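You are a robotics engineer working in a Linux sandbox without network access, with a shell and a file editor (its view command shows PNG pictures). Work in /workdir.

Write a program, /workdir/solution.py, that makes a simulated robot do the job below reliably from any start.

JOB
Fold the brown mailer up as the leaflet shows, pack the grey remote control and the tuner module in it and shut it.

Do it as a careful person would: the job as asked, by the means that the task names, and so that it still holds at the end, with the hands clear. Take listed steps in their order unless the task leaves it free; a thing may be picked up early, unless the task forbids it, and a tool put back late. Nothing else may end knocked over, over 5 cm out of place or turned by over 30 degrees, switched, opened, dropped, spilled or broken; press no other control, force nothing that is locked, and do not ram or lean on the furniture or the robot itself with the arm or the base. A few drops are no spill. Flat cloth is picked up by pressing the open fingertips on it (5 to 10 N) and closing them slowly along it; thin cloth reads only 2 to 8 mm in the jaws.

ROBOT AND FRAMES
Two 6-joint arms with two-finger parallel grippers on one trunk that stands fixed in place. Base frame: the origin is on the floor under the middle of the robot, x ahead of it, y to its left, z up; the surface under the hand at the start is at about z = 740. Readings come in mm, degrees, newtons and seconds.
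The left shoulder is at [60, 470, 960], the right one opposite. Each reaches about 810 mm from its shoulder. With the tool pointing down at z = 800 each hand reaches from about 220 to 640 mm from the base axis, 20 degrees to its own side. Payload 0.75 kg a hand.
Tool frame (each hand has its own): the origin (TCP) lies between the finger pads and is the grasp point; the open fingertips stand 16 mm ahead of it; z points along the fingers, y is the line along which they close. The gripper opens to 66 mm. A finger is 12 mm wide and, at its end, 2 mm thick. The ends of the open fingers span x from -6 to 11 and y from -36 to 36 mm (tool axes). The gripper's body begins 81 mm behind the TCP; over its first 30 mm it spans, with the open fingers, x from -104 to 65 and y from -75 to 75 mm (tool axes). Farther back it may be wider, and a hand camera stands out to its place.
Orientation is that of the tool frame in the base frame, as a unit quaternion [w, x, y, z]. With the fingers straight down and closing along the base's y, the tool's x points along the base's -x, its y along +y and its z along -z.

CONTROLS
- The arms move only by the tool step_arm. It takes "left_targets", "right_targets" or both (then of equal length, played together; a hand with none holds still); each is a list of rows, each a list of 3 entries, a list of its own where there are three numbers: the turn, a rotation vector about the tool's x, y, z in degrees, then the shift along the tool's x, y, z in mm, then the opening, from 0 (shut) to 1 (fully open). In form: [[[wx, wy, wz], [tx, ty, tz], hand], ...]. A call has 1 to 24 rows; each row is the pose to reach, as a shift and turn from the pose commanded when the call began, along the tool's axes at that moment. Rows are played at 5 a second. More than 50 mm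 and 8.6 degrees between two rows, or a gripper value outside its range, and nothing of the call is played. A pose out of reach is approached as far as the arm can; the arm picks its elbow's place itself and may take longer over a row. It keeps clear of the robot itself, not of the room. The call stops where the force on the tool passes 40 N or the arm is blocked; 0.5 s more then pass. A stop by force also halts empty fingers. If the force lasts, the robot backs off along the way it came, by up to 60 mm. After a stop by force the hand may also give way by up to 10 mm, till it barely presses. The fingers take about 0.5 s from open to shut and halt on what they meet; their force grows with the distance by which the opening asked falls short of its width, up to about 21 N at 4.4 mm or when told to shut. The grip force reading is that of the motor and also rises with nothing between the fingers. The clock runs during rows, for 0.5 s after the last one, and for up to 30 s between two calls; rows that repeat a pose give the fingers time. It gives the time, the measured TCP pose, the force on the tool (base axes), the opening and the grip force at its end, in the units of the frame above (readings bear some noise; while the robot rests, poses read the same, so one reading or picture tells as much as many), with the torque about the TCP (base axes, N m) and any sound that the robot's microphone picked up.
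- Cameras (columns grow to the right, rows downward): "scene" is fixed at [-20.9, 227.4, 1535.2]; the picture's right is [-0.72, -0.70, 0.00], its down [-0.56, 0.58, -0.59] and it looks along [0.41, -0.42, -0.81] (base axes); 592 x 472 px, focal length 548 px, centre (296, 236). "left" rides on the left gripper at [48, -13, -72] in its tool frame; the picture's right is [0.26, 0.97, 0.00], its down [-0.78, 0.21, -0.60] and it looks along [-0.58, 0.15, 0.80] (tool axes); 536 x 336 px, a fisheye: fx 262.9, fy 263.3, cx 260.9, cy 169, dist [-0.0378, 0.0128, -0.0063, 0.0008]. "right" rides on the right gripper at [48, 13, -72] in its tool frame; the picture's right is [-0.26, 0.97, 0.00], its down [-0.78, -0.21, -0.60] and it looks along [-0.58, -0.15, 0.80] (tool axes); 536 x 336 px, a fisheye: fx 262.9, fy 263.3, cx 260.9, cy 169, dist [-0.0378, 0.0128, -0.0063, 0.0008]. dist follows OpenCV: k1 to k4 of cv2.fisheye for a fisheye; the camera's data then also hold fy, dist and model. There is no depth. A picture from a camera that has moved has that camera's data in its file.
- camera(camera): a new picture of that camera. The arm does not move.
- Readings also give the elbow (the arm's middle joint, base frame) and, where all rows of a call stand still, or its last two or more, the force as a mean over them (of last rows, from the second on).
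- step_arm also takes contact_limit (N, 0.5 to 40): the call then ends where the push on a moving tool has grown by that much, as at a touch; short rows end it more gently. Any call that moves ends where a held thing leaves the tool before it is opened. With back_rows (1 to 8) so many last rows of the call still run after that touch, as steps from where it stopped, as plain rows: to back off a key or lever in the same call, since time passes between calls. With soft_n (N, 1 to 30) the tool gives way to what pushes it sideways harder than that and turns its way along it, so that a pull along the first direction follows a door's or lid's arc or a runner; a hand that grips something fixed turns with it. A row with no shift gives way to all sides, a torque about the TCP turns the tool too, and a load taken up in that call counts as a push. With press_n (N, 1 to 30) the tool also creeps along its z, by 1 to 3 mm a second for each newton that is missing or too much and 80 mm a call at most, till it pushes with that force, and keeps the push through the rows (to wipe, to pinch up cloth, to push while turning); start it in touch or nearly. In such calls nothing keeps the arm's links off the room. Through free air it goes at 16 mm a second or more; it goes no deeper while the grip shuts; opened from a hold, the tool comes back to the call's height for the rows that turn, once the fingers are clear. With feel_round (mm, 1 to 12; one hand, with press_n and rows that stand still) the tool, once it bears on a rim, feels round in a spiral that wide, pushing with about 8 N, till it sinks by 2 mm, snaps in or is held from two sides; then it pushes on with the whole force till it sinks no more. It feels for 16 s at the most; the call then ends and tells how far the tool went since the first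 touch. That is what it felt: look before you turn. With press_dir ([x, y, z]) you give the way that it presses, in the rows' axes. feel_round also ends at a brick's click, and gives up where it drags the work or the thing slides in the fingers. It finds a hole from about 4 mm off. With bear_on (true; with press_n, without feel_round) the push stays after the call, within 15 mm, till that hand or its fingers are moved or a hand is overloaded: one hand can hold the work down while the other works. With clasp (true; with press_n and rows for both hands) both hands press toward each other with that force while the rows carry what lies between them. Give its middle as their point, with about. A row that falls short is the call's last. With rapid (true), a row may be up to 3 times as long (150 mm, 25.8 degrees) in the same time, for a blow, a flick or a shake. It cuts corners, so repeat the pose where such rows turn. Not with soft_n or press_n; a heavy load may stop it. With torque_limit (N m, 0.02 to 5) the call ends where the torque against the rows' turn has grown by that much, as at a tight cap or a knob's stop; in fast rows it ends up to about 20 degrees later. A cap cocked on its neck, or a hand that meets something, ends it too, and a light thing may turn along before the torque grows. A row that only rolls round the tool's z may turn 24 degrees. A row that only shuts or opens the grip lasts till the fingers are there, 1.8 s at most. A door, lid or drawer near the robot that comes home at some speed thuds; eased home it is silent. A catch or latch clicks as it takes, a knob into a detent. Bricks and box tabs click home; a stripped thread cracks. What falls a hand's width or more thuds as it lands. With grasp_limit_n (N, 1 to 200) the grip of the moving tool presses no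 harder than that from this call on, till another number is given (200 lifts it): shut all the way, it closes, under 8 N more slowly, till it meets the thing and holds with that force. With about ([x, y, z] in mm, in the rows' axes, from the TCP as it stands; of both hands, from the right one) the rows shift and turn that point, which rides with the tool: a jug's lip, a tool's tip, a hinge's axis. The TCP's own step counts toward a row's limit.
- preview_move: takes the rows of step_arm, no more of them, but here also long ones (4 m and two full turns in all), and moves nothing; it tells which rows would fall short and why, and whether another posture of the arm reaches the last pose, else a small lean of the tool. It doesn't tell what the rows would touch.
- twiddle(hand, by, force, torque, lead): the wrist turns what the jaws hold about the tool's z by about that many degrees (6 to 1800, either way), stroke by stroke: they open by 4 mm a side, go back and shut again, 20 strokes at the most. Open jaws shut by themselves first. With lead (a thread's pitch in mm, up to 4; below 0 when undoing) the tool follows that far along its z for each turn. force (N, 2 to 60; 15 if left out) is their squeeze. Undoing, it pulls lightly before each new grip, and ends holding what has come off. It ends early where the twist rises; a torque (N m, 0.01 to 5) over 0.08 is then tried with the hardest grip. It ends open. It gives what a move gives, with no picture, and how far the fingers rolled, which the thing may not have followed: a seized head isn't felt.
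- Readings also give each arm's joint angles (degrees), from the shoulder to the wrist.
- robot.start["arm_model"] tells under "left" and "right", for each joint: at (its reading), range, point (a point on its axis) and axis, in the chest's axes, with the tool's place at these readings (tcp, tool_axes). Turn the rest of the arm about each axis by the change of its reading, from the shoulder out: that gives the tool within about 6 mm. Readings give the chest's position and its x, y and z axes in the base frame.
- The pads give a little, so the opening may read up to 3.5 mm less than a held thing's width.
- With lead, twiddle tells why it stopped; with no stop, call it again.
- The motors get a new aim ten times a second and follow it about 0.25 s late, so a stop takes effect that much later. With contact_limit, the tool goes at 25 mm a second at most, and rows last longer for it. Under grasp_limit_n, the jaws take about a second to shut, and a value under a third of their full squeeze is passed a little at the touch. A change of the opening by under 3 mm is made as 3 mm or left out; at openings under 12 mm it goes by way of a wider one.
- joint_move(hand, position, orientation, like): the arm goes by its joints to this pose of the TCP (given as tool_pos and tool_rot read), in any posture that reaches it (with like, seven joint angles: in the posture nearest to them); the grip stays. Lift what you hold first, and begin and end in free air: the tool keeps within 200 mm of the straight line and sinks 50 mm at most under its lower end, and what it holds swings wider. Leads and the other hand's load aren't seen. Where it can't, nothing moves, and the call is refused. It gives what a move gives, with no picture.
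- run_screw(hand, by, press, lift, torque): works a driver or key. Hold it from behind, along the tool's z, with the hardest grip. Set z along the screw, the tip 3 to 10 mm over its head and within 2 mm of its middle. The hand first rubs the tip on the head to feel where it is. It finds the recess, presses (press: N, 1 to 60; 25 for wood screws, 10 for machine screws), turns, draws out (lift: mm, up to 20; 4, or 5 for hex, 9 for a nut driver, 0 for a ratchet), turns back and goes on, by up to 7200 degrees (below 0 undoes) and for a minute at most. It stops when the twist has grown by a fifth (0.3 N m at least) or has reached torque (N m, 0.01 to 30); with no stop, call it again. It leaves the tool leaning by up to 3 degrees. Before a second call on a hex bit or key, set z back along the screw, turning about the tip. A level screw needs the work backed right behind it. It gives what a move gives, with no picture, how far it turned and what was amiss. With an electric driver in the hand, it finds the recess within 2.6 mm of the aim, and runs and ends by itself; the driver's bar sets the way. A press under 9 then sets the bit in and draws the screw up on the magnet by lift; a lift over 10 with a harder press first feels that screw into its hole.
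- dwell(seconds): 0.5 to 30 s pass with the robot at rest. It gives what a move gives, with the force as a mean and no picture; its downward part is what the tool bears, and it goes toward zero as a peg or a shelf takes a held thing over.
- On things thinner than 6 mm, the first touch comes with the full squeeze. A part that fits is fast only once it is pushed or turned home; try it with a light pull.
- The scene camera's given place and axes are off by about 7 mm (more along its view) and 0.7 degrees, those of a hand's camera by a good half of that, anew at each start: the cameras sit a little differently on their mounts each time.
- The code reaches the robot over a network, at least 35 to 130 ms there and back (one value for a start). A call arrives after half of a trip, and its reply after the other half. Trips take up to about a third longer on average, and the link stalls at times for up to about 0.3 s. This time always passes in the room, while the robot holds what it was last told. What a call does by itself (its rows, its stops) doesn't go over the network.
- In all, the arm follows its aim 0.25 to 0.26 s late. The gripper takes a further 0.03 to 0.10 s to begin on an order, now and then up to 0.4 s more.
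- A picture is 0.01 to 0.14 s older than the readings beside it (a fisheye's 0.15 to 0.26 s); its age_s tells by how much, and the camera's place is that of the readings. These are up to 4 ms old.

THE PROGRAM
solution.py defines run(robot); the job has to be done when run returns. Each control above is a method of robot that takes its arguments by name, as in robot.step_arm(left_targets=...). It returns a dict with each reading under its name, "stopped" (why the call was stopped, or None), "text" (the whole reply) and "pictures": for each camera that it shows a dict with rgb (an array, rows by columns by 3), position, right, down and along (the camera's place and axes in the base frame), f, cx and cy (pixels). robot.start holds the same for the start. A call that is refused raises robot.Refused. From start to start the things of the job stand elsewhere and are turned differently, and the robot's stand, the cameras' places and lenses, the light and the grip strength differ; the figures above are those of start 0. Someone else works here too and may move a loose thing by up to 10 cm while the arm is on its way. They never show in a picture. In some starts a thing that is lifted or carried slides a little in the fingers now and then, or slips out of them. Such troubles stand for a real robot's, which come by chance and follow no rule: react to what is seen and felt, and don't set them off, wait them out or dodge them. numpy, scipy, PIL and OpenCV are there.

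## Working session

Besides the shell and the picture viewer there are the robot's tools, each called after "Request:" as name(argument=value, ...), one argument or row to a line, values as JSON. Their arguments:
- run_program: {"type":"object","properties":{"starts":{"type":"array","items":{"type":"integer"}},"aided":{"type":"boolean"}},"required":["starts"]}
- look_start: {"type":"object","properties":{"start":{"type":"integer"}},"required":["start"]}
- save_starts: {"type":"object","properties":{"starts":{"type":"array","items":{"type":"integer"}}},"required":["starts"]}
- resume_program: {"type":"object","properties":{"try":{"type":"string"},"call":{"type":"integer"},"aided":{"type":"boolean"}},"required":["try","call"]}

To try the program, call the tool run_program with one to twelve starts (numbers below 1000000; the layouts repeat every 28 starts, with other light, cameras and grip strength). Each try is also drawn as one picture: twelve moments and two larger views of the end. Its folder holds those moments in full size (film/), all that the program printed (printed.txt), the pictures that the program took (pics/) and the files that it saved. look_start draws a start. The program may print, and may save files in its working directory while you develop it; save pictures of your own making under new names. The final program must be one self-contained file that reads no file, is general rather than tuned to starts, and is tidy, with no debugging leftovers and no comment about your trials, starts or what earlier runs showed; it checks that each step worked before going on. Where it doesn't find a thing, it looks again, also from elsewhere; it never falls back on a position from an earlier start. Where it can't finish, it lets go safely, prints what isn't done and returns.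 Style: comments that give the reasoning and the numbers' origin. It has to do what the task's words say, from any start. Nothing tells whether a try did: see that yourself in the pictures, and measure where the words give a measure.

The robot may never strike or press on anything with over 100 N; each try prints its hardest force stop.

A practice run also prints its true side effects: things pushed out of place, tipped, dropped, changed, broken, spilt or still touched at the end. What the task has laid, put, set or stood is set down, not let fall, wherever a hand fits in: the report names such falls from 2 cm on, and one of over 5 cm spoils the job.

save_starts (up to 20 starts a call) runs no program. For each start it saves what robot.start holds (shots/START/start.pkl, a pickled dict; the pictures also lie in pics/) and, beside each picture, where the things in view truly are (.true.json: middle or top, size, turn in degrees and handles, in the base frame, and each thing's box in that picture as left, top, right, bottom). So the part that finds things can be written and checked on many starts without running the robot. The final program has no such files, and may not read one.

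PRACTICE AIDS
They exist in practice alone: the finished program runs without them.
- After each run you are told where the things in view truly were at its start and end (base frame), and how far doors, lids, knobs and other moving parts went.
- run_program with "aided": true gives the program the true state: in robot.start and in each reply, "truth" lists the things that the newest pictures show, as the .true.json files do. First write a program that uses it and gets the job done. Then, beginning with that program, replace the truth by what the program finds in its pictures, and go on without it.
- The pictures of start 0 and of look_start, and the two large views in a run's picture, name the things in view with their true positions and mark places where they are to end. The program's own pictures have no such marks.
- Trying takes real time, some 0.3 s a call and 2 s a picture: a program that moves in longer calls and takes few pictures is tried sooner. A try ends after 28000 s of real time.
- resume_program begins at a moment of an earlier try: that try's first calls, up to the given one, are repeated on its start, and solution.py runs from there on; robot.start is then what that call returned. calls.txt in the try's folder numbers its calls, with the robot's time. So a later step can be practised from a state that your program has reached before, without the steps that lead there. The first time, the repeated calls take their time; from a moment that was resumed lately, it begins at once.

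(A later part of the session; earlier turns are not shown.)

```bash
cd /workdir; ls; cat mk.sh; cat dev/base.py dev/model.py
```

```text
an1.py
an2.py
an3.py
cam0.py
clear.py
dev
dq.py
dry.py
dv.py
mk.sh
pics
rs.sh
runs
shots
solution.py
srch.py
start0
tools.py
v
#!/bin/bash
cd /workdir; cat dev/base.py dev/model.py dev/fit0.py dev/bot.py $(for f in "$@"; do echo dev/$f.py; done) > solution.py
import numpy as np, cv2, pickle, time
from scipy.spatial.transform import Rotation as Rot
from scipy.optimize import least_squares
A=lambda *a: np.array(a,float)
def unit(v):
    v=np.asarray(v,float); return v/np.linalg.norm(v)
def rot(axis,deg): return Rot.from_rotvec(unit(axis)*deg,degrees=True).as_matrix()
def rotvec(R): return Rot.from_matrix(R).as_rotvec(degrees=True)
def fromvec(w): return Rot.from_rotvec(w,degrees=True).as_matrix()
def pose(p=(0,0,0),R=None):
    T=np.eye(4); T[:3,3]=p
    if R is not None: T[:3,:3]=R
    return T
inv=np.linalg.inv
def xf(T,P): return np.asarray(P,float)@T[:3,:3].T+T[:3,3]
def turn_about(p,axis,deg):
    R=rot(axis,deg); return pose(np.asarray(p,float)-R@np.asarray(p,float),R)
def frame(z,y):
    z=unit(z); y=np.asarray(y,float); y=unit(y-z*(y@z)); return np.c_[np.cross(y,z),y,z]
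def q2R(q): return Rot.from_quat([q[1],q[2],q[3],q[0]]).as_matrix()
def blend(T0,T1,s):
    return pose(T0[:3,3]+s*(T1[:3,3]-T0[:3,3]),T0[:3,:3]@fromvec(s*rotvec(T0[:3,:3].T@T1[:3,:3])))
SIDE={'left':1,'right':-1}
def rx(a): c,s=np.cos(a),np.sin(a); return np.array([[1,0,0],[0,c,-s],[0,s,c]])
def ry(a): c,s=np.cos(a),np.sin(a); return np.array([[c,0,s],[0,1,0],[-s,0,c]])
def rz(a): c,s=np.cos(a),np.sin(a); return np.array([[c,-s,0],[s,c,0],[0,0,1]])
UP,UPF,FORE,HAND=299.9,59.4,300.0,199.8
def fk(h,q,full=False):
    """q: six joint angles in degrees"""
    s=SIDE[h]; a=np.radians(q); p0=A(60,470*s,960)
    R1=rz(-s*a[0]); R2=R1@ry(a[1]); p1=p0+R2@A(UPF,0,UP); R3=R2@ry(a[2]); p2=p1+R3@A(0,0,FORE)
    R4=R3@rz(-s*a[3]); R5=R4@ry(a[4]); R6=R5@rz(-s*a[5]); p3=p2+R6@A(0,0,HAND)
    T=pose(p3,R6)
    if full: return T,[p0,p0,p1,p2,p2,p2],[-s*R1[:,2],R2[:,1],R3[:,1],-s*R4[:,2],R5[:,1],-s*R6[:,2]],[R1,R2,R3,R4,R5,R6]
    return T
def joints(r,h): return np.array(r[h+'_joint angles'])[[0,1,3,4,5,6]]
def read_pose(r,h): return pose(r[h+'_tool_pos'],q2R(r[h+'_tool_rot']))
QLO=A(-175,-104,2,-175,6,-175); QHI=A(175,70,178,175,126,175)
def ik(h,T,near=None):
    s=SIDE[h]; w=T[:3,3]-HAND*T[:3,2]-A(60,470*s,960)
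    a0=-s*np.arctan2(w[1],w[0]); r=np.hypot(w[0],w[1]); d=np.linalg.norm(w); L=np.hypot(UP,UPF); o=np.arctan2(UPF,UP)
    c=(d*d-L*L-FORE*FORE)/(2*L*FORE)
    if abs(c)>1: return None
    e=np.arccos(c); a1=np.arctan2(r,w[2])-np.arctan2(FORE*np.sin(e),L+FORE*c)-o; a2=e+o
    M=(rz(-s*a0)@ry(a1+a2)).T@T[:3,:3]
    b=np.arccos(np.clip(M[2,2],-1,1)); f=np.arctan2(M[1,2],M[0,2]); g=np.arctan2(M[2,1],-M[2,0])
    out=[]
    for ff,bb,gg in((f,b,g),(f+np.pi,-b,g+np.pi)):
        q=np.degrees([a0,a1,a2,-s*ff,bb,-s*gg]); q=(q+180)%360-180; out.append(q)
    return out[0]
def margin(q): return -99 if q is None else float(min((q-QLO).min(),(QHI-q).min()))
def aim(head,pitch,roll=0.):
    """tool pointing along heading (deg from +x), pitch below level; roll 0 = jaws level, camera below/behind"""
    return rz(np.radians(head))@ry(np.radians(90+pitch))@rz(np.radians(roll))
TABLE=740.; CARD=2.8
def _mirror(P): return [(x,-y) for x,y in P]
def _back(P): return [(-x,y) for x,y in P]
def _sym(P): return P+_mirror(P)[::-1]
_EAR=[(60.5,90),(60.5,140),(63,143),(99.5,143),(113.3,118.5),(115.3,90)]
PANELS={'floor':(None,None,None,_sym([(-56.4,93.3),(56.4,93.3)])),
 'front':('floor',(-56.4,0),(0,1),_sym([(-107.5,0.1),(-108.8,5),(-112.5,8.7),(-117.5,10),(-117.5,90),(-56.4,90)])),
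 'back':('floor',(56.4,0),(0,-1),_sym([(56.4,90),(117.6,90)])),
 'lid':('back',(117.6,0),(0,-1),_sym([(117.6,82.4),(227.2,82.4)])),
 'tuck':('lid',(227.2,0),(0,-1),_sym([(227.2,78.5),(260,78.5),(268.4,76.8),(275.6,72),(280.3,65),(282,56.5)]))}
for _n,_s in(('L',1),('R',-1)):
    _m=(lambda P:P) if _s>0 else _mirror
    PANELS['fear'+_n]=('front',(0,90*_s),(_s,0),_m(_back(_EAR)))
    PANELS['bear'+_n]=('back',(0,90*_s),(_s,0),_m(_EAR))
    PANELS['outer'+_n]=('floor',(0,93.3*_s),(_s,0),_m([(-58,93.3),(-58,154.4),(58,154.4),(58,93.3)]))
    PANELS['top'+_n]=('outer'+_n,(0,154.4*_s),(_s,0),_m([(-54,154.4),(-54,161.2),(54,161.2),(54,154.4)]))
    PANELS['inner'+_n]=('top'+_n,(0,161.2*_s),(_s,0),_m([(-54,161.2),(-51,221),(-40,221),(-38,224),(-21,224),(-19,221),(19,221),(21,224),(38,224),(40,221),(51,221),(54,161.2)]))
    PANELS['wing'+_n]=('lid',(0,82.4*_s),(_s,0),_m([(120.7,82.4),(122.3,92),(127.5,103.5),(136.5,114),(149.5,125),(166,135),(202.5,135),(220.5,82.4)]))
HINGES=[n for n in PANELS if n!='floor']
def panel_poses(B,ang):
    """B: pose of the box frame (origin on the table under the floor's middle)"""
    T={'floor':B@pose((0,0,CARD/2))}
    for n in HINGES:
        par,p,a,_=PANELS[n]; T[n]=T[par]@turn_about((*p,0),(*a,0),ang.get(n,0.))
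    return T
def box_pose(x,y,yaw): return pose((x,y,TABLE),rz(np.radians(yaw)))
def cam_pose(pic):
    U,_,V=np.linalg.svd(np.c_[pic['right'],pic['down'],pic['along']]); return pose(pic['position'],U@V)
def lens(pic,q):
    if 'dist' in pic:
        r=np.hypot(q[...,0],q[...,1])+1e-9; th=np.arctan2(r,q[...,2]); k=pic['dist']; t2=th*th
        td=th*(1+t2*(k[0]+t2*(k[1]+t2*(k[2]+t2*k[3]))))
        return np.stack([pic['f']*td*q[...,0]/r+pic['cx'],pic['fy']*td*q[...,1]/r+pic['cy']],-1)
    z=np.maximum(q[...,2],1.)
    return np.stack([pic['f']*q[...,0]/z+pic['cx'],pic['f']*q[...,1]/z+pic['cy']],-1)
def project(pic,C,P): return lens(pic,(np.asarray(P,float)-C[:3,3])@C[:3,:3])
def rays(pic,uv):
    uv=np.asarray(uv,float); x=(uv[...,0]-pic['cx'])/pic['f']; y=(uv[...,1]-pic['cy'])/pic.get('fy',pic['f'])
    if 'dist' not in pic:
        d=np.stack([x,y,np.ones_like(x)],-1); return d/np.linalg.norm(d,axis=-1,keepdims=True)
    td=np.hypot(x,y)+1e-9; th=td.copy(); k=pic['dist']
    for _ in range(6): t2=th*th; th=td/(1+t2*(k[0]+t2*(k[1]+t2*(k[2]+t2*k[3]))))
    return np.stack([np.sin(th)*x/td,np.sin(th)*y/td,np.cos(th)],-1)
def dense(P,step=3.):
    P=np.array(P,float); out=[]
    for a,b in zip(P,np.roll(P,-1,0)):
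        n=int(np.linalg.norm(b-a)/step)+1; out+=[a+(b-a)*k/n for k in range(n)]
    return np.array(out)
def overlay(pic,C,B,ang,scale=1,col=(0,255,255),im=None):
    if im is None: im=cv2.resize(pic['rgb'][...,::-1],None,fx=scale,fy=scale,interpolation=cv2.INTER_CUBIC)
    T=panel_poses(B,ang)
    for n in PANELS:
        P=dense(PANELS[n][3]); P=xf(T[n],np.c_[P,np.full(len(P),CARD/2)]); q=(P-C[:3,3])@C[:3,:3]
        uv=(lens(pic,q)+.5)*scale-.5; ok=q[:,2]>5
        for i in range(len(P)):
            if ok[i] and ok[i-1] and abs(uv[i]).max()<5000: cv2.line(im,tuple((uv[i-1]*16).astype(int)),tuple((uv[i]*16).astype(int)),col,1,cv2.LINE_AA,4)
    return im
TNAME={'front':'front wall','back':'back wall','lid':'lid','tuck':'tuck flap'}
for _n,_w in(('L','left'),('R','right')):
    for _k,_v in dict(fear='front ear',bear='back ear',outer='outer wall',top='wall top',inner='inner wall',wing='lid wing').items(): TNAME[_k+_n]=_w+' '+_v
def true_box(truth,ang=None):
    T={t['name']:t for t in (truth['things'] if isinstance(truth,dict) else truth)}; ang=dict(ang or {})
    for n in HINGES:
        t=T.get('brown mailer '+TNAME[n])
        if t: ang[n]=t['now']
    m=T.get('brown mailer')
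    return (box_pose(m['centre'][0],m['centre'][1],m['yaw']+90) if m else None),ang
```

```bash
cd /workdir; cat dev/bot.py; cat dev/hl.py
```

```text
MOUNT={h:pose((48,-12.8*s,-71.7),Rot.from_matrix(A([.256*s,-.775,-.577],[.967,.206*s,.153*s],[0,-.597,.802])).as_matrix()) for h,s in SIDE.items()}
FRICTION=A(.22,.6,.35,.15,.25,.15)
STIFF=A(.75,4.7,4.,.19,.7,.19)
def give(h,q,F):
    T,P,Ax,_=fk(h,q,True); tip=xf(T,(0,0,16))
    return np.array([np.cross(a,tip-p)@F/1000 for a,p in zip(Ax,P)])/STIFF
def grav(h,q):
    T,P,Ax,R=fk(h,q,True); pts=[((P[1]+P[2])/2,.8,1),(P[2]+(P[3]-P[2])*.45,.75,2),(P[3]+T[:3,2]*90,.9,4)]
    return np.array([0]+[sum(m*((c[0]-P[j][0])*Ax[j][1]-(c[1]-P[j][1])*Ax[j][0]) for c,m,k in pts if k>=j)*9.81e-3 for j in range(1,5)]+[0])
PRIOR=A(.7,.7,.7,3,3,3, 8,8,8,.6,.6,.6, 3,3,6,.4,.4,.4, .01,.1,.15,.6,.4,.01)
def true_tool(h,x,q,T,g=None):
    g=grav(h,q) if g is None else g
    S=A(60,470*SIDE[h],960); R=fromvec(x[9:12])
    return pose(S-R@S+x[6:9],R)@fk(h,q+x[:6]+g*x[18:24])@inv(fk(h,q))@T
def mount(h,x): return MOUNT[h]@pose(x[12:15],fromvec(x[15:18]))
def err6(E): return np.r_[E[:3,3],rotvec(E[:3,:3])]
class Bot:
    def __init__(s,robot):
        s.r=robot; s.last=robot.start; s.log=[]; s.ncall=0
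        s.cmd={h:read_pose(s.last,h) for h in SIDE}
        s.grip={h:1.0 for h in SIDE}; s.x={h:np.zeros(24) for h in SIDE}
        s.want={h:s.cmd[h] for h in SIDE}; s.qw={h:s.q(h) for h in SIDE}; s.lead={h:np.zeros(6) for h in SIDE}
        s.views=[]; s.B=None; s.ang={}; s.tang={}; s.tB=None; s.lines=[]; s.states={}
    KEEP=('cmd','grip','x','want','qw','lead','views','B','ang','tang','tB','ncall','last')
    def mark(s,name):
        import copy
        s.states[name]=copy.deepcopy({k:getattr(s,k) for k in s.KEEP}); s.say('MARK',name,'call',s.ncall)
    def restore(s,path,name):
        for k,v in pickle.load(open(path+'/states.pkl','rb'))[name].items(): setattr(s,k,v)
    def say(s,*a): s.lines.append(' '.join(str(np.round(x,1)) if isinstance(x,(np.ndarray,float)) else str(x) for x in a))
    def save(s):
        pickle.dump(s.log,open('log.pkl','wb')); pickle.dump(s.states,open('states.pkl','wb')); open('say.txt','w').write('\n'.join(s.lines)+'\n')
    def q(s,h): return joints(s.last,h)
    def tool(s,h): return true_tool(h,s.x[h],s.q(h),read_pose(s.last,h))
    def to_read(s,h,T,near):
        R=T
        for _ in range(4):
            q=ik(h,R,near)
            if q is None: return None
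            R=R@inv(true_tool(h,s.x[h],q,R))@T
        return ik(h,R,near)
    def note(s,kind,r,**k):
        s.ncall+=1
        if r.get('truth'):
            B,s.tang=true_box(r['truth'],s.tang); s.tB=s.tB if B is None else B
        s.log.append(dict(kind=kind,r={a:b for a,b in r.items() if a!='text'},want=dict(s.want),tool={h:s.tool(h) for h in SIDE},grip=dict(s.grip),x=dict(s.x),B=s.B,tB=s.tB,tang=dict(s.tang),ncall=s.ncall,**k))
    def play(s,paths,comp=1.,**kw):
        n=max(len(p) for p in paths.values()); plan={}
        for h,p in paths.items():
            q=s.qw[h]; lead=s.lead[h]; plan[h]=[]
            for T,g,*F in p+[p[-1]]*(n-len(p)):
                q1=s.to_read(h,T,q)
                if margin(q1)<1 or abs(q1-q).max()>40: raise RuntimeError(f'{h} cannot reach {T[:3,3].round()} {q1} from {q}')
                lead=np.clip(lead+4*(q1-q),-FRICTION,FRICTION); q=q1
                plan[h].append((fk(h,q+comp*lead+(give(h,q,F[0]) if F else 0)),g,T,q,lead))
        if type(s.r).__name__=='Fake': s.r.check(s,plan)
        for i in range(0,n,24):
            args={}
            for h,p in plan.items():
                I=inv(s.cmd[h]); args[h+'_targets']=[[rotvec((I@e[0])[:3,:3]).tolist(),(I@e[0])[:3,3].tolist(),float(e[1])] for e in p[i:i+24]]
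            r=s.r.step_arm(**args,**kw); s.last=r
            for h,p in plan.items():
                s.cmd[h],s.grip[h],s.want[h],s.qw[h],s.lead[h]=p[min(i+23,n-1)]
                if r['stopped'] or 'press_n' in kw: s.sync(h)
            s.note('move',r)
            if r['stopped']: s.say('STOP',r['stopped']); break
            for k in r:
                if 'out of reach' in k: raise RuntimeError(k[:5]+r[k])
                if 'sound' in k or 'heard' in k: s.say('SOUND',k,r[k])
            extra=[l for l in r['text'].split('\n') if not l.startswith(('t:','left','right','chest','truth','stops so far'))]
            if extra: s.say('TEXT',extra)
        return r
    def load(s,h):
        q=s.q(h); T,P,Ax,_=fk(h,q,True); qc=ik(h,s.cmd[h]); tq=(qc-q-s.lead[h])*STIFF; d=xf(T,TIP)-P[0]
        return -SIDE[h]*tq[0]/np.hypot(*d[:2])*1000,tq
    def sync(s,h): s.cmd[h]=read_pose(s.last,h); s.want[h]=s.tool(h); s.qw[h]=ik(h,s.cmd[h],s.q(h)); s.lead[h]=np.zeros(6)
    def line(s,h,Ts,g=None,mm=30,deg=6,hold=0):
        rows=[];T0=s.want[h];g=s.grip[h] if g is None else g
        for T in (Ts if isinstance(Ts,list) else [Ts]):
            n=int(max(np.linalg.norm(T[:3,3]-T0[:3,3])/mm,np.linalg.norm(rotvec(T0[:3,:3].T@T[:3,:3]))/deg))+1
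            rows+=[(blend(T0,T,k/n),g) for k in range(1,n+1)]; T0=T
        return rows+[rows[-1]]*hold
    def jline(s,h,T,g=None,mm=30,deg=6,hold=0):
        """straight in joint space"""
        g=s.grip[h] if g is None else g; q0=s.qw[h]; q1=s.to_read(h,T,q0)
        if margin(q1)<1: raise RuntimeError(f'{h} cannot reach {T[:3,3].round()} {q1}')
        Ts=[true_tool(h,s.x[h],q,fk(h,q)) for q in np.linspace(q0,q1,max(2,int(abs(q1-q0).max()/2)+2))]
        cost=np.cumsum([0]+[max(np.linalg.norm(b[:3,3]-a[:3,3])/mm,np.linalg.norm(rotvec(a[:3,:3].T@b[:3,:3]))/deg,1e-6) for a,b in zip(Ts,Ts[1:])])
        n=int(cost[-1])+1; u=np.interp(np.arange(1,n+1)/n*cost[-1],cost,np.linspace(0,1,len(Ts)))
        rows=[(true_tool(h,s.x[h],q,fk(h,q)),g) for q in q0+(q1-q0)*u[:,None]]
        return rows+[rows[-1]]*hold
    def go(s,h,Ts,g=None,mm=30,deg=6,hold=0,F=None,**kw):
        rows=s.line(h,Ts,g,mm,deg,hold)
        return s.play({h:rows if F is None else [r+(s.B[:3,:3]@A(*F),) for r in rows]},**kw)
    def jgo(s,h,T,g=None,mm=30,deg=6,hold=0,**kw): return s.play({h:s.jline(h,T,g,mm,deg,hold)},**kw)
    def pic(s,c):
        r=s.r.camera(camera=c); s.note('pic',r,cam=c,read=dict(s.last,pictures=None,text=None)); return r['pictures'][c]
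    def cam(s,h,pic):
        T=cam_pose(pic)@inv(MOUNT[h]); return true_tool(h,s.x[h],s.q(h),T)@mount(h,s.x[h])
    def show(s,h,tag=''):
        d=s.tool(h); c=s.want[h]; R=s.B[:3,:3].T
        s.say(tag,h[0],'#',s.ncall,'tip',xf(inv(s.B)@d,(2,0,16)),'err',R@(d[:3,3]-c[:3,3]),'F',R@s.last[h+'_ft_force'],'w',s.last[h+'_grip_width'],s.last[h+'_grasp_force'])
    def angles(s,tag=''):
        s.say(tag,'#',s.ncall,{k:round(v) for k,v in s.tang.items() if abs(v)>.5},None if s.tB is None else np.r_[s.tB[:2,3],np.degrees(np.arctan2(s.tB[1,0],s.tB[0,0]))])
    def add_view(s,h,pic):
        C,n,m,info=fit_view(pic,s.B,s.cam(h,pic),sum(v[0]==h for v in s.views)<3)
        s.say('view',h,n,m,err6(inv(s.cam(h,pic))@C))
        s.rms=0
        if n>60 and m<.35:
            cov=inv(info)+np.diag(A(.4,.4,.4,.12,.12,.12)**2); q=s.q(h)
            s.views.append((h,q,cam_pose(pic)@inv(MOUNT[h]),inv(s.B)@C,np.linalg.cholesky(inv(cov)).T,grav(h,q)))
            s.solve()
    def solve(s):
        B0=s.B
        def unpack(z): return B0@pose((z[0],z[1],0),rz(np.radians(z[2]))),{'left':z[3:27],'right':z[27:]}
        def res(z):
            B,x=unpack(z)
            return np.concatenate([W@err6(inv(B@C)@true_tool(h,x[h],q,T,g)@mount(h,x[h])) for h,q,T,C,W,g in s.views]+[x['left']/PRIOR,x['right']/PRIOR,z[:3]/A(30,30,5)])
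        r=least_squares(res,np.r_[0,0,0,s.x['left'],s.x['right']],loss='soft_l1',f_scale=2,x_scale=np.r_[5,5,1,PRIOR,PRIOR],max_nfev=8)
        s.B,s.x=unpack(r.x); s.rms=np.sqrt(np.mean(r.fun[:-51]**2))
        for h in SIDE: s.want[h]=true_tool(h,s.x[h],s.qw[h],fk(h,s.qw[h]))
def fit_view(pic,B,C0,coarse):
    mask=finger_mask(pic['rgb'])
    if coarse:
        f=cv2.GaussianBlur(pic['rgb'].astype(np.float32),(0,0),1); R=f[...,0]
        card=((R-f[...,1]>.06*R)&(f[...,1]-f[...,2]>.08*R)&(R>70)).astype(np.float32); M=cv2.GaussianBlur(np.where(mask,0,2*card-1).astype(np.float32),(0,0),3)
        Pi=xf(B,np.c_[OUT-8*OUTN,np.full(len(OUT),CARD)])[::3]; Po=xf(B,np.c_[OUT+8*OUTN,np.full(len(OUT),CARD)])[::3]; P=np.r_[Pi,Po]; sg=np.r_[np.ones(len(Pi)),-np.ones(len(Po))]
        best=[]
        for a in np.arange(-10,10.1,1.5):
          for b in np.arange(-10,10.1,1.5):
            for c in np.arange(-6,6.1,3):
                C=C0@pose(R=fromvec((a,b,c))); uv=project(pic,C,P); best.append((map_coordinates(M,uv.T[::-1],order=1)@sg,a,b,c))
        C0=C0@pose(R=fromvec(max(best)[1:]))
    x=np.zeros(6); mk=lambda x:C0@pose(x[:3],fromvec(x[3:]))
    for rad in (16,12,8,5,3,3):
        P,uv,n=flat_matches(pic,mk(x),B,rad,mask)
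        if len(P)<20: return C0,0,9,None
        f=lambda x:np.r_[((project(pic,mk(x),P)-uv)*n).sum(1),x[:3]/20*rad/3,x[3:]/6*rad/3]
        r=least_squares(f,x,loss='cauchy',f_scale=rad/5); x=r.x
    e=r.fun[:-6]
    return mk(x),len(e),float(np.median(abs(e))),r.jac.T@r.jac/1.0**2
TIP=A(2,0,16)
def at_tip(B,p,R,tip=TIP): return B@pose(np.asarray(p,float)-R@tip,R)
PARK={h:pose((330,330*SIDE[h],1000),aim(-20*SIDE[h],90)) for h in SIDE}
def calibrate(b):
    b.play({h:b.jline(h,PARK[h],1.) for h in SIDE})
    for h,s in SIDE.items():
        for x,y,z,hd,pt,rl in [(0,90,200,-20,90,0),(20,60,130,-40,75,70),(0,150,100,-90,55,0),(60,120,100,-110,60,-70),(60,80,110,-70,85,-80),(-60,100,100,-20,60,30),(0,20,100,-60,60,-90),(0,20,100,-60,60,90),(0,100,160,-60,80,0)]:
            T=pose(b.B[:3,3]+A(x,y*s,z),aim(hd*s,pt,rl*s))
            if margin(b.to_read(h,T,b.qw[h]))<3: b.say('skip',x,y,z); continue
            b.jgo(h,T,hold=2); b.add_view(h,b.pic(h))
        b.jgo(h,PARK[h])
        b.say(h,b.x[h],'rms',b.rms)
    b.say('B',b.B[:3,3],np.degrees(np.arctan2(b.B[1,0],b.B[0,0])))
def run(robot):
    b=Bot(robot)
    np.set_printoptions(suppress=True,linewidth=250)
    try: main(b)
    finally: b.save()
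def cs(a): return np.cos(np.radians(a)),np.sin(np.radians(a))
OTHER={'left':'right','right':'left'}; LR={'left':'L','right':'R'}
def dry(b): return type(b.r).__name__=='Fake'
def snap(b):
    if dry(b): b.r.snap(b)
def tipz(b,h,f=1):
    return xf(inv(b.B)@b.tool(h),A(2,f*SIDE[h]*(b.last[h+'_grip_width']/2+1),16.5))*[1,SIDE[h],1]
def st(b,h,tag='',pics=(),f=1):
    for c in pics: b.pic(c)
    now={k:round(v) for k,v in b.tang.items()}; old=getattr(b,'shown',{}); b.shown=now
    b.say(tag,h[0],'#%d'%b.ncall,'tip',tipz(b,h,f).round(1),'Ft %.1f'%b.load(h)[0],'w',b.last[h+'_grip_width'],' '.join(f'{k}={v}' for k,v in now.items() if v!=old.get(k,0)),'B',b.tB[:2,3].round(),round(np.degrees(np.arctan2(b.tB[1,0],b.tB[0,0]))))
def track(b):
    if not dry(b): b.B=b.tB.copy(); b.ang=dict(b.tang)
def fp(b,h,p,R,g=0.,f=0):
    """box-frame pose (given for the left side, mirrored for the right) putting the inner tip edge of finger f at p"""
    s=SIDE[h]; M=np.diag([1,s,1]); return at_tip(b.B,M@A(*p),M@R@M,A(2,f*s*33*g,16.5))
def force(b,h,F): return b.B[:3,:3]@(A(*F)*[1,SIDE[h],1])
def lowest(R,f):
    C=A(*[(x-2,f*y,0) for x in(-3.5,7.5) for y in(0,2)]); return -(C@R.T)[:,2].min()
def up(b,h,dz,g=None):
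    T=b.want[h].copy(); T[2,3]+=dz; b.go(h,T,g)
def park(b,h): up(b,h,80); b.jgo(h,PARK[h])
def hold_down(b,h,p,R=aim(-90,60,0),F=18,g=0.):
    b.jgo(h,fp(b,h,(p[0],p[1],p[2]+80),R),g)
    b.go(h,fp(b,h,(p[0],p[1],p[2]+6),R),mm=15)
    T=fp(b,h,p,R); b.play({h:[(T,g,A(0,0,-F*k)) for k in (.2,.4,.7,1)]}); st(b,h,'hold',f=0)
def let_go(b,h):
    b.play({h:[(b.want[h],b.grip[h],A(0,0,-12*k)) for k in (.6,.3,0)]}); up(b,h,80)
def scoop(b,h,edge,d,L,R,f=1,F=4,top=55,hold=18,back=.5):
    """friction lift of a flap of length L; returns P(a,z): finger pose a inward of the hinge"""
    d=A(*d,0); e=A(*edge,lowest(R,f)); n=np.cross(d,(0,0,1))
    P=lambda a,z,g=1.,lean=0,tilt=0: fp(b,h,e+d*(a+L)+A(0,0,z),rot(d,lean)@rot(n,tilt)@R,g,f)
    ff=lambda a: force(b,h,(d*cs(a)[0]-A(0,0,cs(a)[1]))*F*.7)
    b.jgo(h,P(-L-6,80),1.); b.go(h,P(-L-6,6),mm=15); b.go(h,[P(-L-6,-.5),P(-L-1,-.5)],mm=2); st(b,h,'scoop',f=f)
    o=OTHER[h]; brace=lambda k:(b.want[o],b.grip[o],A(0,0,-hold)-ff(0)*k*back)
    b.play({h:[(P(-L+2,-.5),0.,ff(0)*k) for k in(.3,.6,1)],o:[brace(k) for k in(.3,.6,1)]},grasp_limit_n=F); st(b,h,' shut',f=f)
    for aa in (range(1,13),range(13,22),range(22,37,2),range(39,top+1,3)):
        b.play({h:[(P(-L*cs(a)[0]+2,L*cs(a)[1]),0.,ff(a)) for a in aa]}); st(b,h,f" {aa[-1]} {b.last[h+'_grasp_force']}",f=f)
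    c,s=cs(top); b.play({h:[(P(-L*c-a,L*s+z),1.,ff(top)*k) for a,z,k in((0,2,.5),(5,6,0))],o:[brace(.5),brace(0)]},grasp_limit_n=200)
    b.go(h,P(-L-6,L*s+6),mm=15); st(b,h,' off',[h],f=f)
    return P
def fold(b,h,P,L,r,a1,g=.8,lean=0,tilt=0):
    b.go(h,[P(-L-6,8,g,0,tilt),P(-L+5,9,g,0,tilt)],g,mm=10); st(b,h,' under')
    def Q(a):
        c,s=cs(a); q=np.interp(a,[10,45],[L-5,r]); return P(-q*c-1.4*s,q*s-1.4*c,g,lean*np.clip((a-40)/70,0,1),tilt*np.clip((140-a)/60,0,1))
    b.go(h,[Q(a) for a in range(20,61,10)],mm=10); st(b,h,' up'); b.go(h,[Q(a) for a in range(70,91,10)],mm=10); st(b,h,' up')
    b.go(h,[Q(a) for a in range(100,a1+1,10)],mm=10,hold=2); st(b,h,' folded',[h])
```

```bash
cd /workdir; cat dev/f1.py dev/m.py; cat dry.py clear.py; cat rs.sh dv.py
```

```text
def flap(b,h,edge,d,L,R,f):
    d=A(*d,0); e=A(*edge,lowest(R,f)); n=np.cross(d,(0,0,1))
    return lambda a,z,g=1.,lean=0,tilt=0: fp(b,h,e+d*(a+L)+A(0,0,z),rot(d,lean)@rot(n,tilt)@R,g,f)
def scoop(b,h,edge,d,L,R,f,F,stages):
    P=flap(b,h,edge,d,L,R,f); d=A(*d,0); o=OTHER[h]
    ff=lambda a: force(b,h,(d*cs(a)[0]-A(0,0,cs(a)[1]))*F*.75)
    b.jgo(h,P(-L-7,80),1.); b.go(h,P(-L-7,5),mm=15); b.go(h,[P(-L-7,-1.5),P(-L-2,-1.5)],mm=2)
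    brace=lambda k:(b.want[o],b.grip[o],A(0,0,-12)-ff(0)*k*max(0,1-4/F))
    b.play({h:[(P(-L,-1.5),0.,ff(0)*k) for k in(.3,.6,1)],o:[brace(k) for k in(.3,.6,1)]},grasp_limit_n=F); st(b,h,'shut',f=f)
    for aa in stages:
        b.play({h:[(P(-L*cs(a)[0],L*cs(a)[1]),0.,ff(a)) for a in aa]}); st(b,h,f" {aa[-1]} {b.last[h+'_grasp_force']}",f=f)
    top=aa[-1]; c,s=cs(top); b.play({h:[(P(-L*c-a,L*s+z),1.,ff(top)*k) for a,z,k in((0,1,.5),(5,3,0))],o:[brace(.5),brace(0)]},grasp_limit_n=200)
    b.go(h,P(-L-7,L*s+3),mm=15); st(b,h,' off',[h],f=f)
    return P
def front_wall(b,h):
    scoop(b,h,(-117.5,-45),(1,0),61,aim(0,84,90),-1,9,[range(1,15),range(15,29)]); track(b)
    P=flap(b,h,(-117.5,-25),(1,0),61,aim(0,84,90),-1)
    b.go(h,P(-68,-.5),mm=10,hold=1); b.go(h,P(-57,-.5),mm=4); st(b,h,' under',f=-1)
    def Q(a):
        c,s=cs(a); q=np.interp(a,[0,50],[58,50]); k=np.clip((a-30)/70,0,1); m=np.interp(a,[0,30,90,160],[1,1.6,2.5,4])
        return P(-q*c-1.4*s,max(q*s-1.4*c,0),np.interp(a,[60,120],[1,.5]),-20*k,-6*k),np.interp(a,[60,120],[1,.5]),force(b,h,A(m*(s if a>90 else 1),0,m*min(c,0)))
    for aa in(range(3,31,3),range(35,91,5),range(100,166,5)):
        b.ang['front']=aa[0]; b.play({h:[Q(a) for a in aa]}); st(b,h,f' {aa[-1]}',f=-1)
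    b.ang['front']=85; b.play({h:[Q(a)[:2] for a in range(155,79,-10)]}); up(b,h,70); st(b,h,'front',[h])
def front_ear(b,h):
    track(b); R=aim(-90,90,180); x=-56.4-35*cs(b.ang['front'])[0]
    E=lambda a,z=40:fp(b,h,(x+40*cs(a)[1]-9*cs(a)[0],90+40*cs(a)[0]+9*cs(a)[1],z),R)
    b.jgo(h,E(-18,110),0.); b.go(h,E(-18),mm=15,hold=1); b.ang['fear'+LR[h]]=85
    b.go(h,[E(a) for a in range(-10,91,10)],mm=10); st(b,h,' ear',f=0)
    b.go(h,[E(a) for a in range(100,166,5)],mm=10,hold=1); st(b,h,' ear',f=0)
    b.go(h,[E(a) for a in range(150,59,-15)]+[E(60,110)],mm=15); st(b,h,'fear',[h],f=0)
def back_ear(b,h):
    track(b); P=scoop(b,h,(82,143),(0,-1),53,aim(-90,80,-90),1,4,[range(1,22),range(23,55,2)])
    fold(b,h,P,53,42,160,tilt=15); b.ang['bear'+LR[h]]=85
    b.go(h,[P(10,45,.8),P(-10,70,.8),P(-10,110,.8)]); st(b,h,'bear',[h])
def back_wall(b):
    h='left'; u,v=30,20
    def G(a,lean):
        c,s=cs(a); return fp(b,h,(56.4+u*c-v*s,90,1.4+u*s+v*c),aim(0,90-lean,180))
    track(b); T=G(0,-10); T[2,3]+=70; b.jgo(h,T,.4); a0=0
    for k in range(4):
        l0=max(-12,a0-54) if k<3 else a0-50; l1=min(42,l0+96-a0); a1=a0+l1-l0
        b.go(h,G(a0,l0),.3,mm=15,hold=1); b.go(h,G(a0,l0),0.,hold=2); st(b,h,'pinch',f=0)
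        b.ang['back']=a0+10
        b.go(h,[G(a0+l-l0-6*(l-l0)/(l1-l0),l) for l in np.linspace(l0,l1,10)[1:]],hold=1); st(b,h,f'swing {a1:.0f}',[h],f=0)
        if a1>90: break
        a0=b.ang['back']=.58*(a1-6-12); b.go(h,b.want[h],.3,hold=2); st(b,h,f' open {a0:.0f}',[h],f=0)
    b.ang['back']=88; snap(b)
    b.play({h:[(b.want[h],0.,A(0,0,-10*k)) for k in (.3,.6,1)]}); let_go(b,'right'); st(b,h,'press',[h,'right','scene'],f=0)
HR=aim(-90,60,180)
def walls(b):
    hold_down(b,'left',(35,55,4),HR,F=12); track(b); h='right'
    front_wall(b,h); b.mark('front'); front_ear(b,h); back_ear(b,h); b.jgo(h,PARK[h]); b.mark('rears')
    let_go(b,'left'); b.jgo('left',fp(b,'left',(82,160,120),aim(-90,80,-90))); track(b); hold_down(b,'right',(30,35,4),aim(-90,70,180),F=12); back_ear(b,'left')
    let_go(b,'right'); track(b); hold_down(b,'right',(-12,35,4),aim(-90,75,180),F=12); b.mark('ears'); back_wall(b); b.mark('back')
def main(b):
    b.restore('/workdir/runs/008_start10','cal'); walls(b)
"""Kinematic stand-in for the robot: checks row limits and joint limits of a script before a real try."""
from dv import *
import runpy
CHECK=os.environ.get('CHECK','1')=='1'; SNAPS=[]
class Refused(Exception): pass
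class Fake:
    Refused=Refused
    def __init__(s,start):
        s.start=start; s.r=dict(start); s.T={h:read_pose(start,h) for h in SIDE}; s.q={h:joints(start,h) for h in SIDE}; s.n=0
    def step_arm(s,left_targets=None,right_targets=None,**k):
        s.n+=1
        for h,rows in(('left',left_targets),('right',right_targets)):
            if rows is None: continue
            assert len(rows)<=24; prev=np.eye(4)
            for i,(w,t,g) in enumerate(rows):
                D=pose(t,fromvec(w)); E=inv(prev)@D; prev=D
                assert np.linalg.norm(E[:3,3])<=50 and np.linalg.norm(rotvec(E[:3,:3]))<=8.6,(s.n,h,i,E[:3,3],rotvec(E[:3,:3]))
                q=ik(h,s.T[h]@D,s.q[h]); assert margin(q)>0,('limit',s.n,h,i,q); assert abs(q-s.q[h]).max()<60,('jump',s.n,h,q,s.q[h]); s.q[h]=q
            s.T[h]=T=s.T[h]@D; x=Rot.from_matrix(T[:3,:3]).as_quat()
            s.r=dict(s.r); s.r[h+'_tool_pos']=T[:3,3].tolist(); s.r[h+'_tool_rot']=x[[3,0,1,2]].tolist(); s.r[h+'_joint angles']=np.insert(s.q[h],2,0).tolist(); s.r[h+'_grip_width']=66*g
        return s.r
    def check(s,b,plan):
        if not CHECK: return
        n=len(next(iter(plan.values()))); worst={}
        for i in sorted(set(list(range(0,n,2))+[n-1])):
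            Ts=dict(b.want); gs=dict(b.grip)
            for h in plan: Ts[h]=plan[h][i][2]; gs[h]=plan[h][i][1]
            for k,v in clearances(b.B,b.ang,Ts,gs,list(plan)).items():
                if v<worst.get(k,(1e9,))[0]: worst[k]=(v,i)
        bad=[f'{a}/{c}:{v:.0f}@{i}' for (a,c),(v,i) in worst.items() if v<(15 if a=='l' else 8) and c!='deck' and not(a[1:]=='root' and 'ear' in c and v>1)]
        m=min(margin(e[3]) for p in plan.values() for e in p)
        import inspect; fr=[f'{f.function}:{f.lineno}' for f in inspect.stack() if f.function not in('check','play','go','jgo','run','<module>')][:2]
        if bad or m<12: print(b.ncall,fr,n,' '.join(bad),f'margin {m:.0f}' if m<12 else '')
    def snap(s,b): SNAPS.extend(render(b.B,b.ang,b.want,b.grip))
    def camera(s,camera): return dict(stopped=None,text='',pictures=s.start['pictures'],truth=s.start.get('truth'))
    def dwell(s,seconds): return s.r
if __name__=='__main__':
    st=pickle.load(open(f'shots/{sys.argv[1]}/start_t.pkl','rb')); os.makedirs('/tmp/dry',exist_ok=True); os.chdir('/tmp/dry')
    
    if len(sys.argv)>2: st=dict(pickle.load(open(rundir(int(sys.argv[2]))+"/states.pkl","rb"))[sys.argv[3]]["last"],pictures=st["pictures"],text="")
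    f=Fake(st)
    try: runpy.run_path('/workdir/solution.py')['run'](f); print('dry ok',f.n,'calls')
    except Exception as e:
        import traceback; print([f"{x.name}:{x.lineno}" for x in traceback.extract_tb(e.__traceback__)][2:],repr(e))
    finally:
        if SNAPS: mosaic(SNAPS,'/workdir/v/b.png',3,1)
"""Rough gripper shape and clearances, for dry runs and overlays."""
def _box(x,y,z,step=6.):
    ax=[np.linspace(a,b,max(2,int((b-a)/step)+1)) for a,b in(x,y,z)]; G=np.stack(np.meshgrid(*ax,indexing='ij'),-1); m=np.zeros(G.shape[:3],bool)
    m[[0,-1]]=True; m[:,[0,-1]]=True; m[:,:,[0,-1]]=True; return G[m]
def _finger(z0,z1):
    out=[]
    for z in np.arange(z0,z1,-3.):
        yi=np.interp(-z,[-16.5,50,74],[0,7,9]); yo=np.interp(-z,[-16.5,18,50,74],[2,20,31,40]); xa=np.interp(-z,[-16.5,50],[-3.5,-27]); xb=np.interp(-z,[-16.5,50],[7.5,28])
        out.append(_box((xa,xb),(yi,yo),(z,z+.01),4.))
    return np.concatenate(out)
FTIP,FROOT=_finger(16.5,-25),_finger(-25,-82)
BODY=np.concatenate([_box((-36,28),(-52,52),(-108,-76)),_box((-104,-36),(-21,21),(-128,-84)),_box((-28,28),(-32,32),(-225,-108),9)])
def shape(h,g):
    cam=_box((30,65),(-13*SIDE[h]-17,-13*SIDE[h]+17),(-100,-70))
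    fs=lambda F:np.concatenate([(F+[0,33*g,0])*[1,s,1] for s in(1,-1)])
    return {'tip':fs(FTIP),'root':fs(FROOT),'body':np.concatenate([BODY,cam])}
def poly_dist(P,poly):
    poly=np.array(poly,float); a=poly; e=np.roll(poly,-1,0)-a; d=P[:,None,:2]-a; t=np.clip((d*e).sum(-1)/(e*e).sum(-1),0,1)
    r=np.linalg.norm(d-t[...,None]*e,axis=-1).min(1)
    cr=((a[:,1]>P[:,None,1])!=((a+e)[:,1]>P[:,None,1]))&(d[...,0]<e[:,0]*d[...,1]/np.where(e[:,1]==0,1e-9,e[:,1]))
    return np.hypot(np.where(cr.sum(1)%2,0,r),P[:,2])-1.4
def clearances(B,ang,Ts,gs,hands):
    from scipy.spatial import cKDTree
    T=panel_poses(B,ang); out={}; W={h:{k:xf(Ts[h],v) for k,v in shape(h,gs[h]).items()} for h in SIDE}
    for h in hands:
        for k,P in W[h].items():
            if k=='tip': continue
            out[h[0]+k,'table']=P[:,2].min()-740; out[h[0]+k,'deck']=np.hypot(np.maximum(P[:,0]-185,0),np.maximum(P[:,2]-833,0)).min()
            for n in PANELS:
                Q=xf(inv(T[n]),P); Q=Q[abs(Q[:,2])<15]
                if len(Q): out[h[0]+k,n]=poly_dist(Q,PANELS[n][3]).min()
    al={h:np.concatenate(list(W[h].values())) for h in SIDE}
    out['l','r']=cKDTree(al['left']).query(al['right'][::2],distance_upper_bound=60)[0].min()
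    return out
def draw_shape(im,pic,C,T,h,g,scale=1):
    for k,P in shape(h,g).items():
        for u in project(pic,C,xf(T,P[::3])): cv2.circle(im,tuple(((u+.5)*scale).astype(int)),0,{'tip':(0,0,255),'root':(0,255,0),'body':(255,255,0)}[k],1)
def render(B,ang,Ts,gs,views=((200,25),(270,10),(180,85)),size=420,k=1.0,at=(0,0,70)):
    ims=[]; T=panel_poses(B,ang)
    for az,el in views:
        R=aim(az+180,el,0); R=np.c_[-R[:,1],R[:,0],R[:,2]]; c=xf(B,at); im=np.full((size,size,3),255,np.uint8); it=[]
        pr=lambda P:((P-c)@R)
        for n in PANELS:
            P=np.array(PANELS[n][3],float); Q=pr(xf(T[n],np.c_[P,0*P[:,0]])); it.append((Q[:,2].mean(),Q))
        for d,Q in sorted(it,key=lambda a:-a[0]): u=(Q[:,:2]*k+size/2).astype(np.int32); cv2.fillPoly(im,[u],(150,200,230)); cv2.polylines(im,[u],True,(40,70,120),1,cv2.LINE_AA)
        for h in SIDE:
            for kk,P in shape(h,gs[h]).items():
                for u in (pr(xf(Ts[h],P[::2]))[:,:2]*k+size/2).astype(int): cv2.circle(im,tuple(u),0,(200,0,0) if h=='left' else (0,0,200),1)
        ims.append(im)
    return ims
#!/bin/bash
cd /workdir; d=$(ls -d runs/* | tail -1); echo $d; cut -c1-${1:-240} $d/say.txt
import glob,sys,os,json
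exec(open('/workdir/dev/base.py').read()); exec(open('/workdir/dev/model.py').read())
from tools import mosaic
def rundir(n=None):
    ds=sorted(glob.glob('/workdir/runs/*')); return ds[-1] if n is None else [d for d in ds if os.path.basename(d).startswith('%03d_'%n)][0]
def load(n=None): return pickle.load(open(rundir(n)+'/log.pkl','rb'))
exec(open('/workdir/dev/fit0.py').read())
exec(open('/workdir/dev/bot.py').read())
def sheet(n=None,cam=None,idx=None,crop=None,scale=1,cols=3,over=False,out='/workdir/v/a.png',calls=None):
    ims=[]
    P=[e for e in load(n) if e['kind']=='pic' and (cam is None or e['cam'] in cam) and (calls is None or e['ncall'] in calls)]
    for e in (P if idx is None else [P[i] for i in idx]):
        h=e['cam']; pic=e['r']['pictures'][h]; im=np.clip(pic['rgb'][...,::-1].astype(float)**.8*3.2,0,255).astype(np.uint8)
        if h=='scene' and crop is None: im=im[68:404,28:564]
        if over and h!='scene': im=overlay(pic,e['tool'][h]@mount(h,e['x'][h]),e['B'],e['tang'],im=im.copy())
        if crop: im=im[crop[1]:crop[3],crop[0]:crop[2]]
        im=cv2.resize(im,None,fx=scale,fy=scale,interpolation=cv2.INTER_CUBIC if scale>1 else cv2.INTER_AREA); cv2.putText(im,f"{e['ncall']}{h[0]}",(3,14),0,.5,(0,255,255),1); ims.append(im)
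    mosaic(ims,out,cols,1)
exec(open('/workdir/clear.py').read())
```

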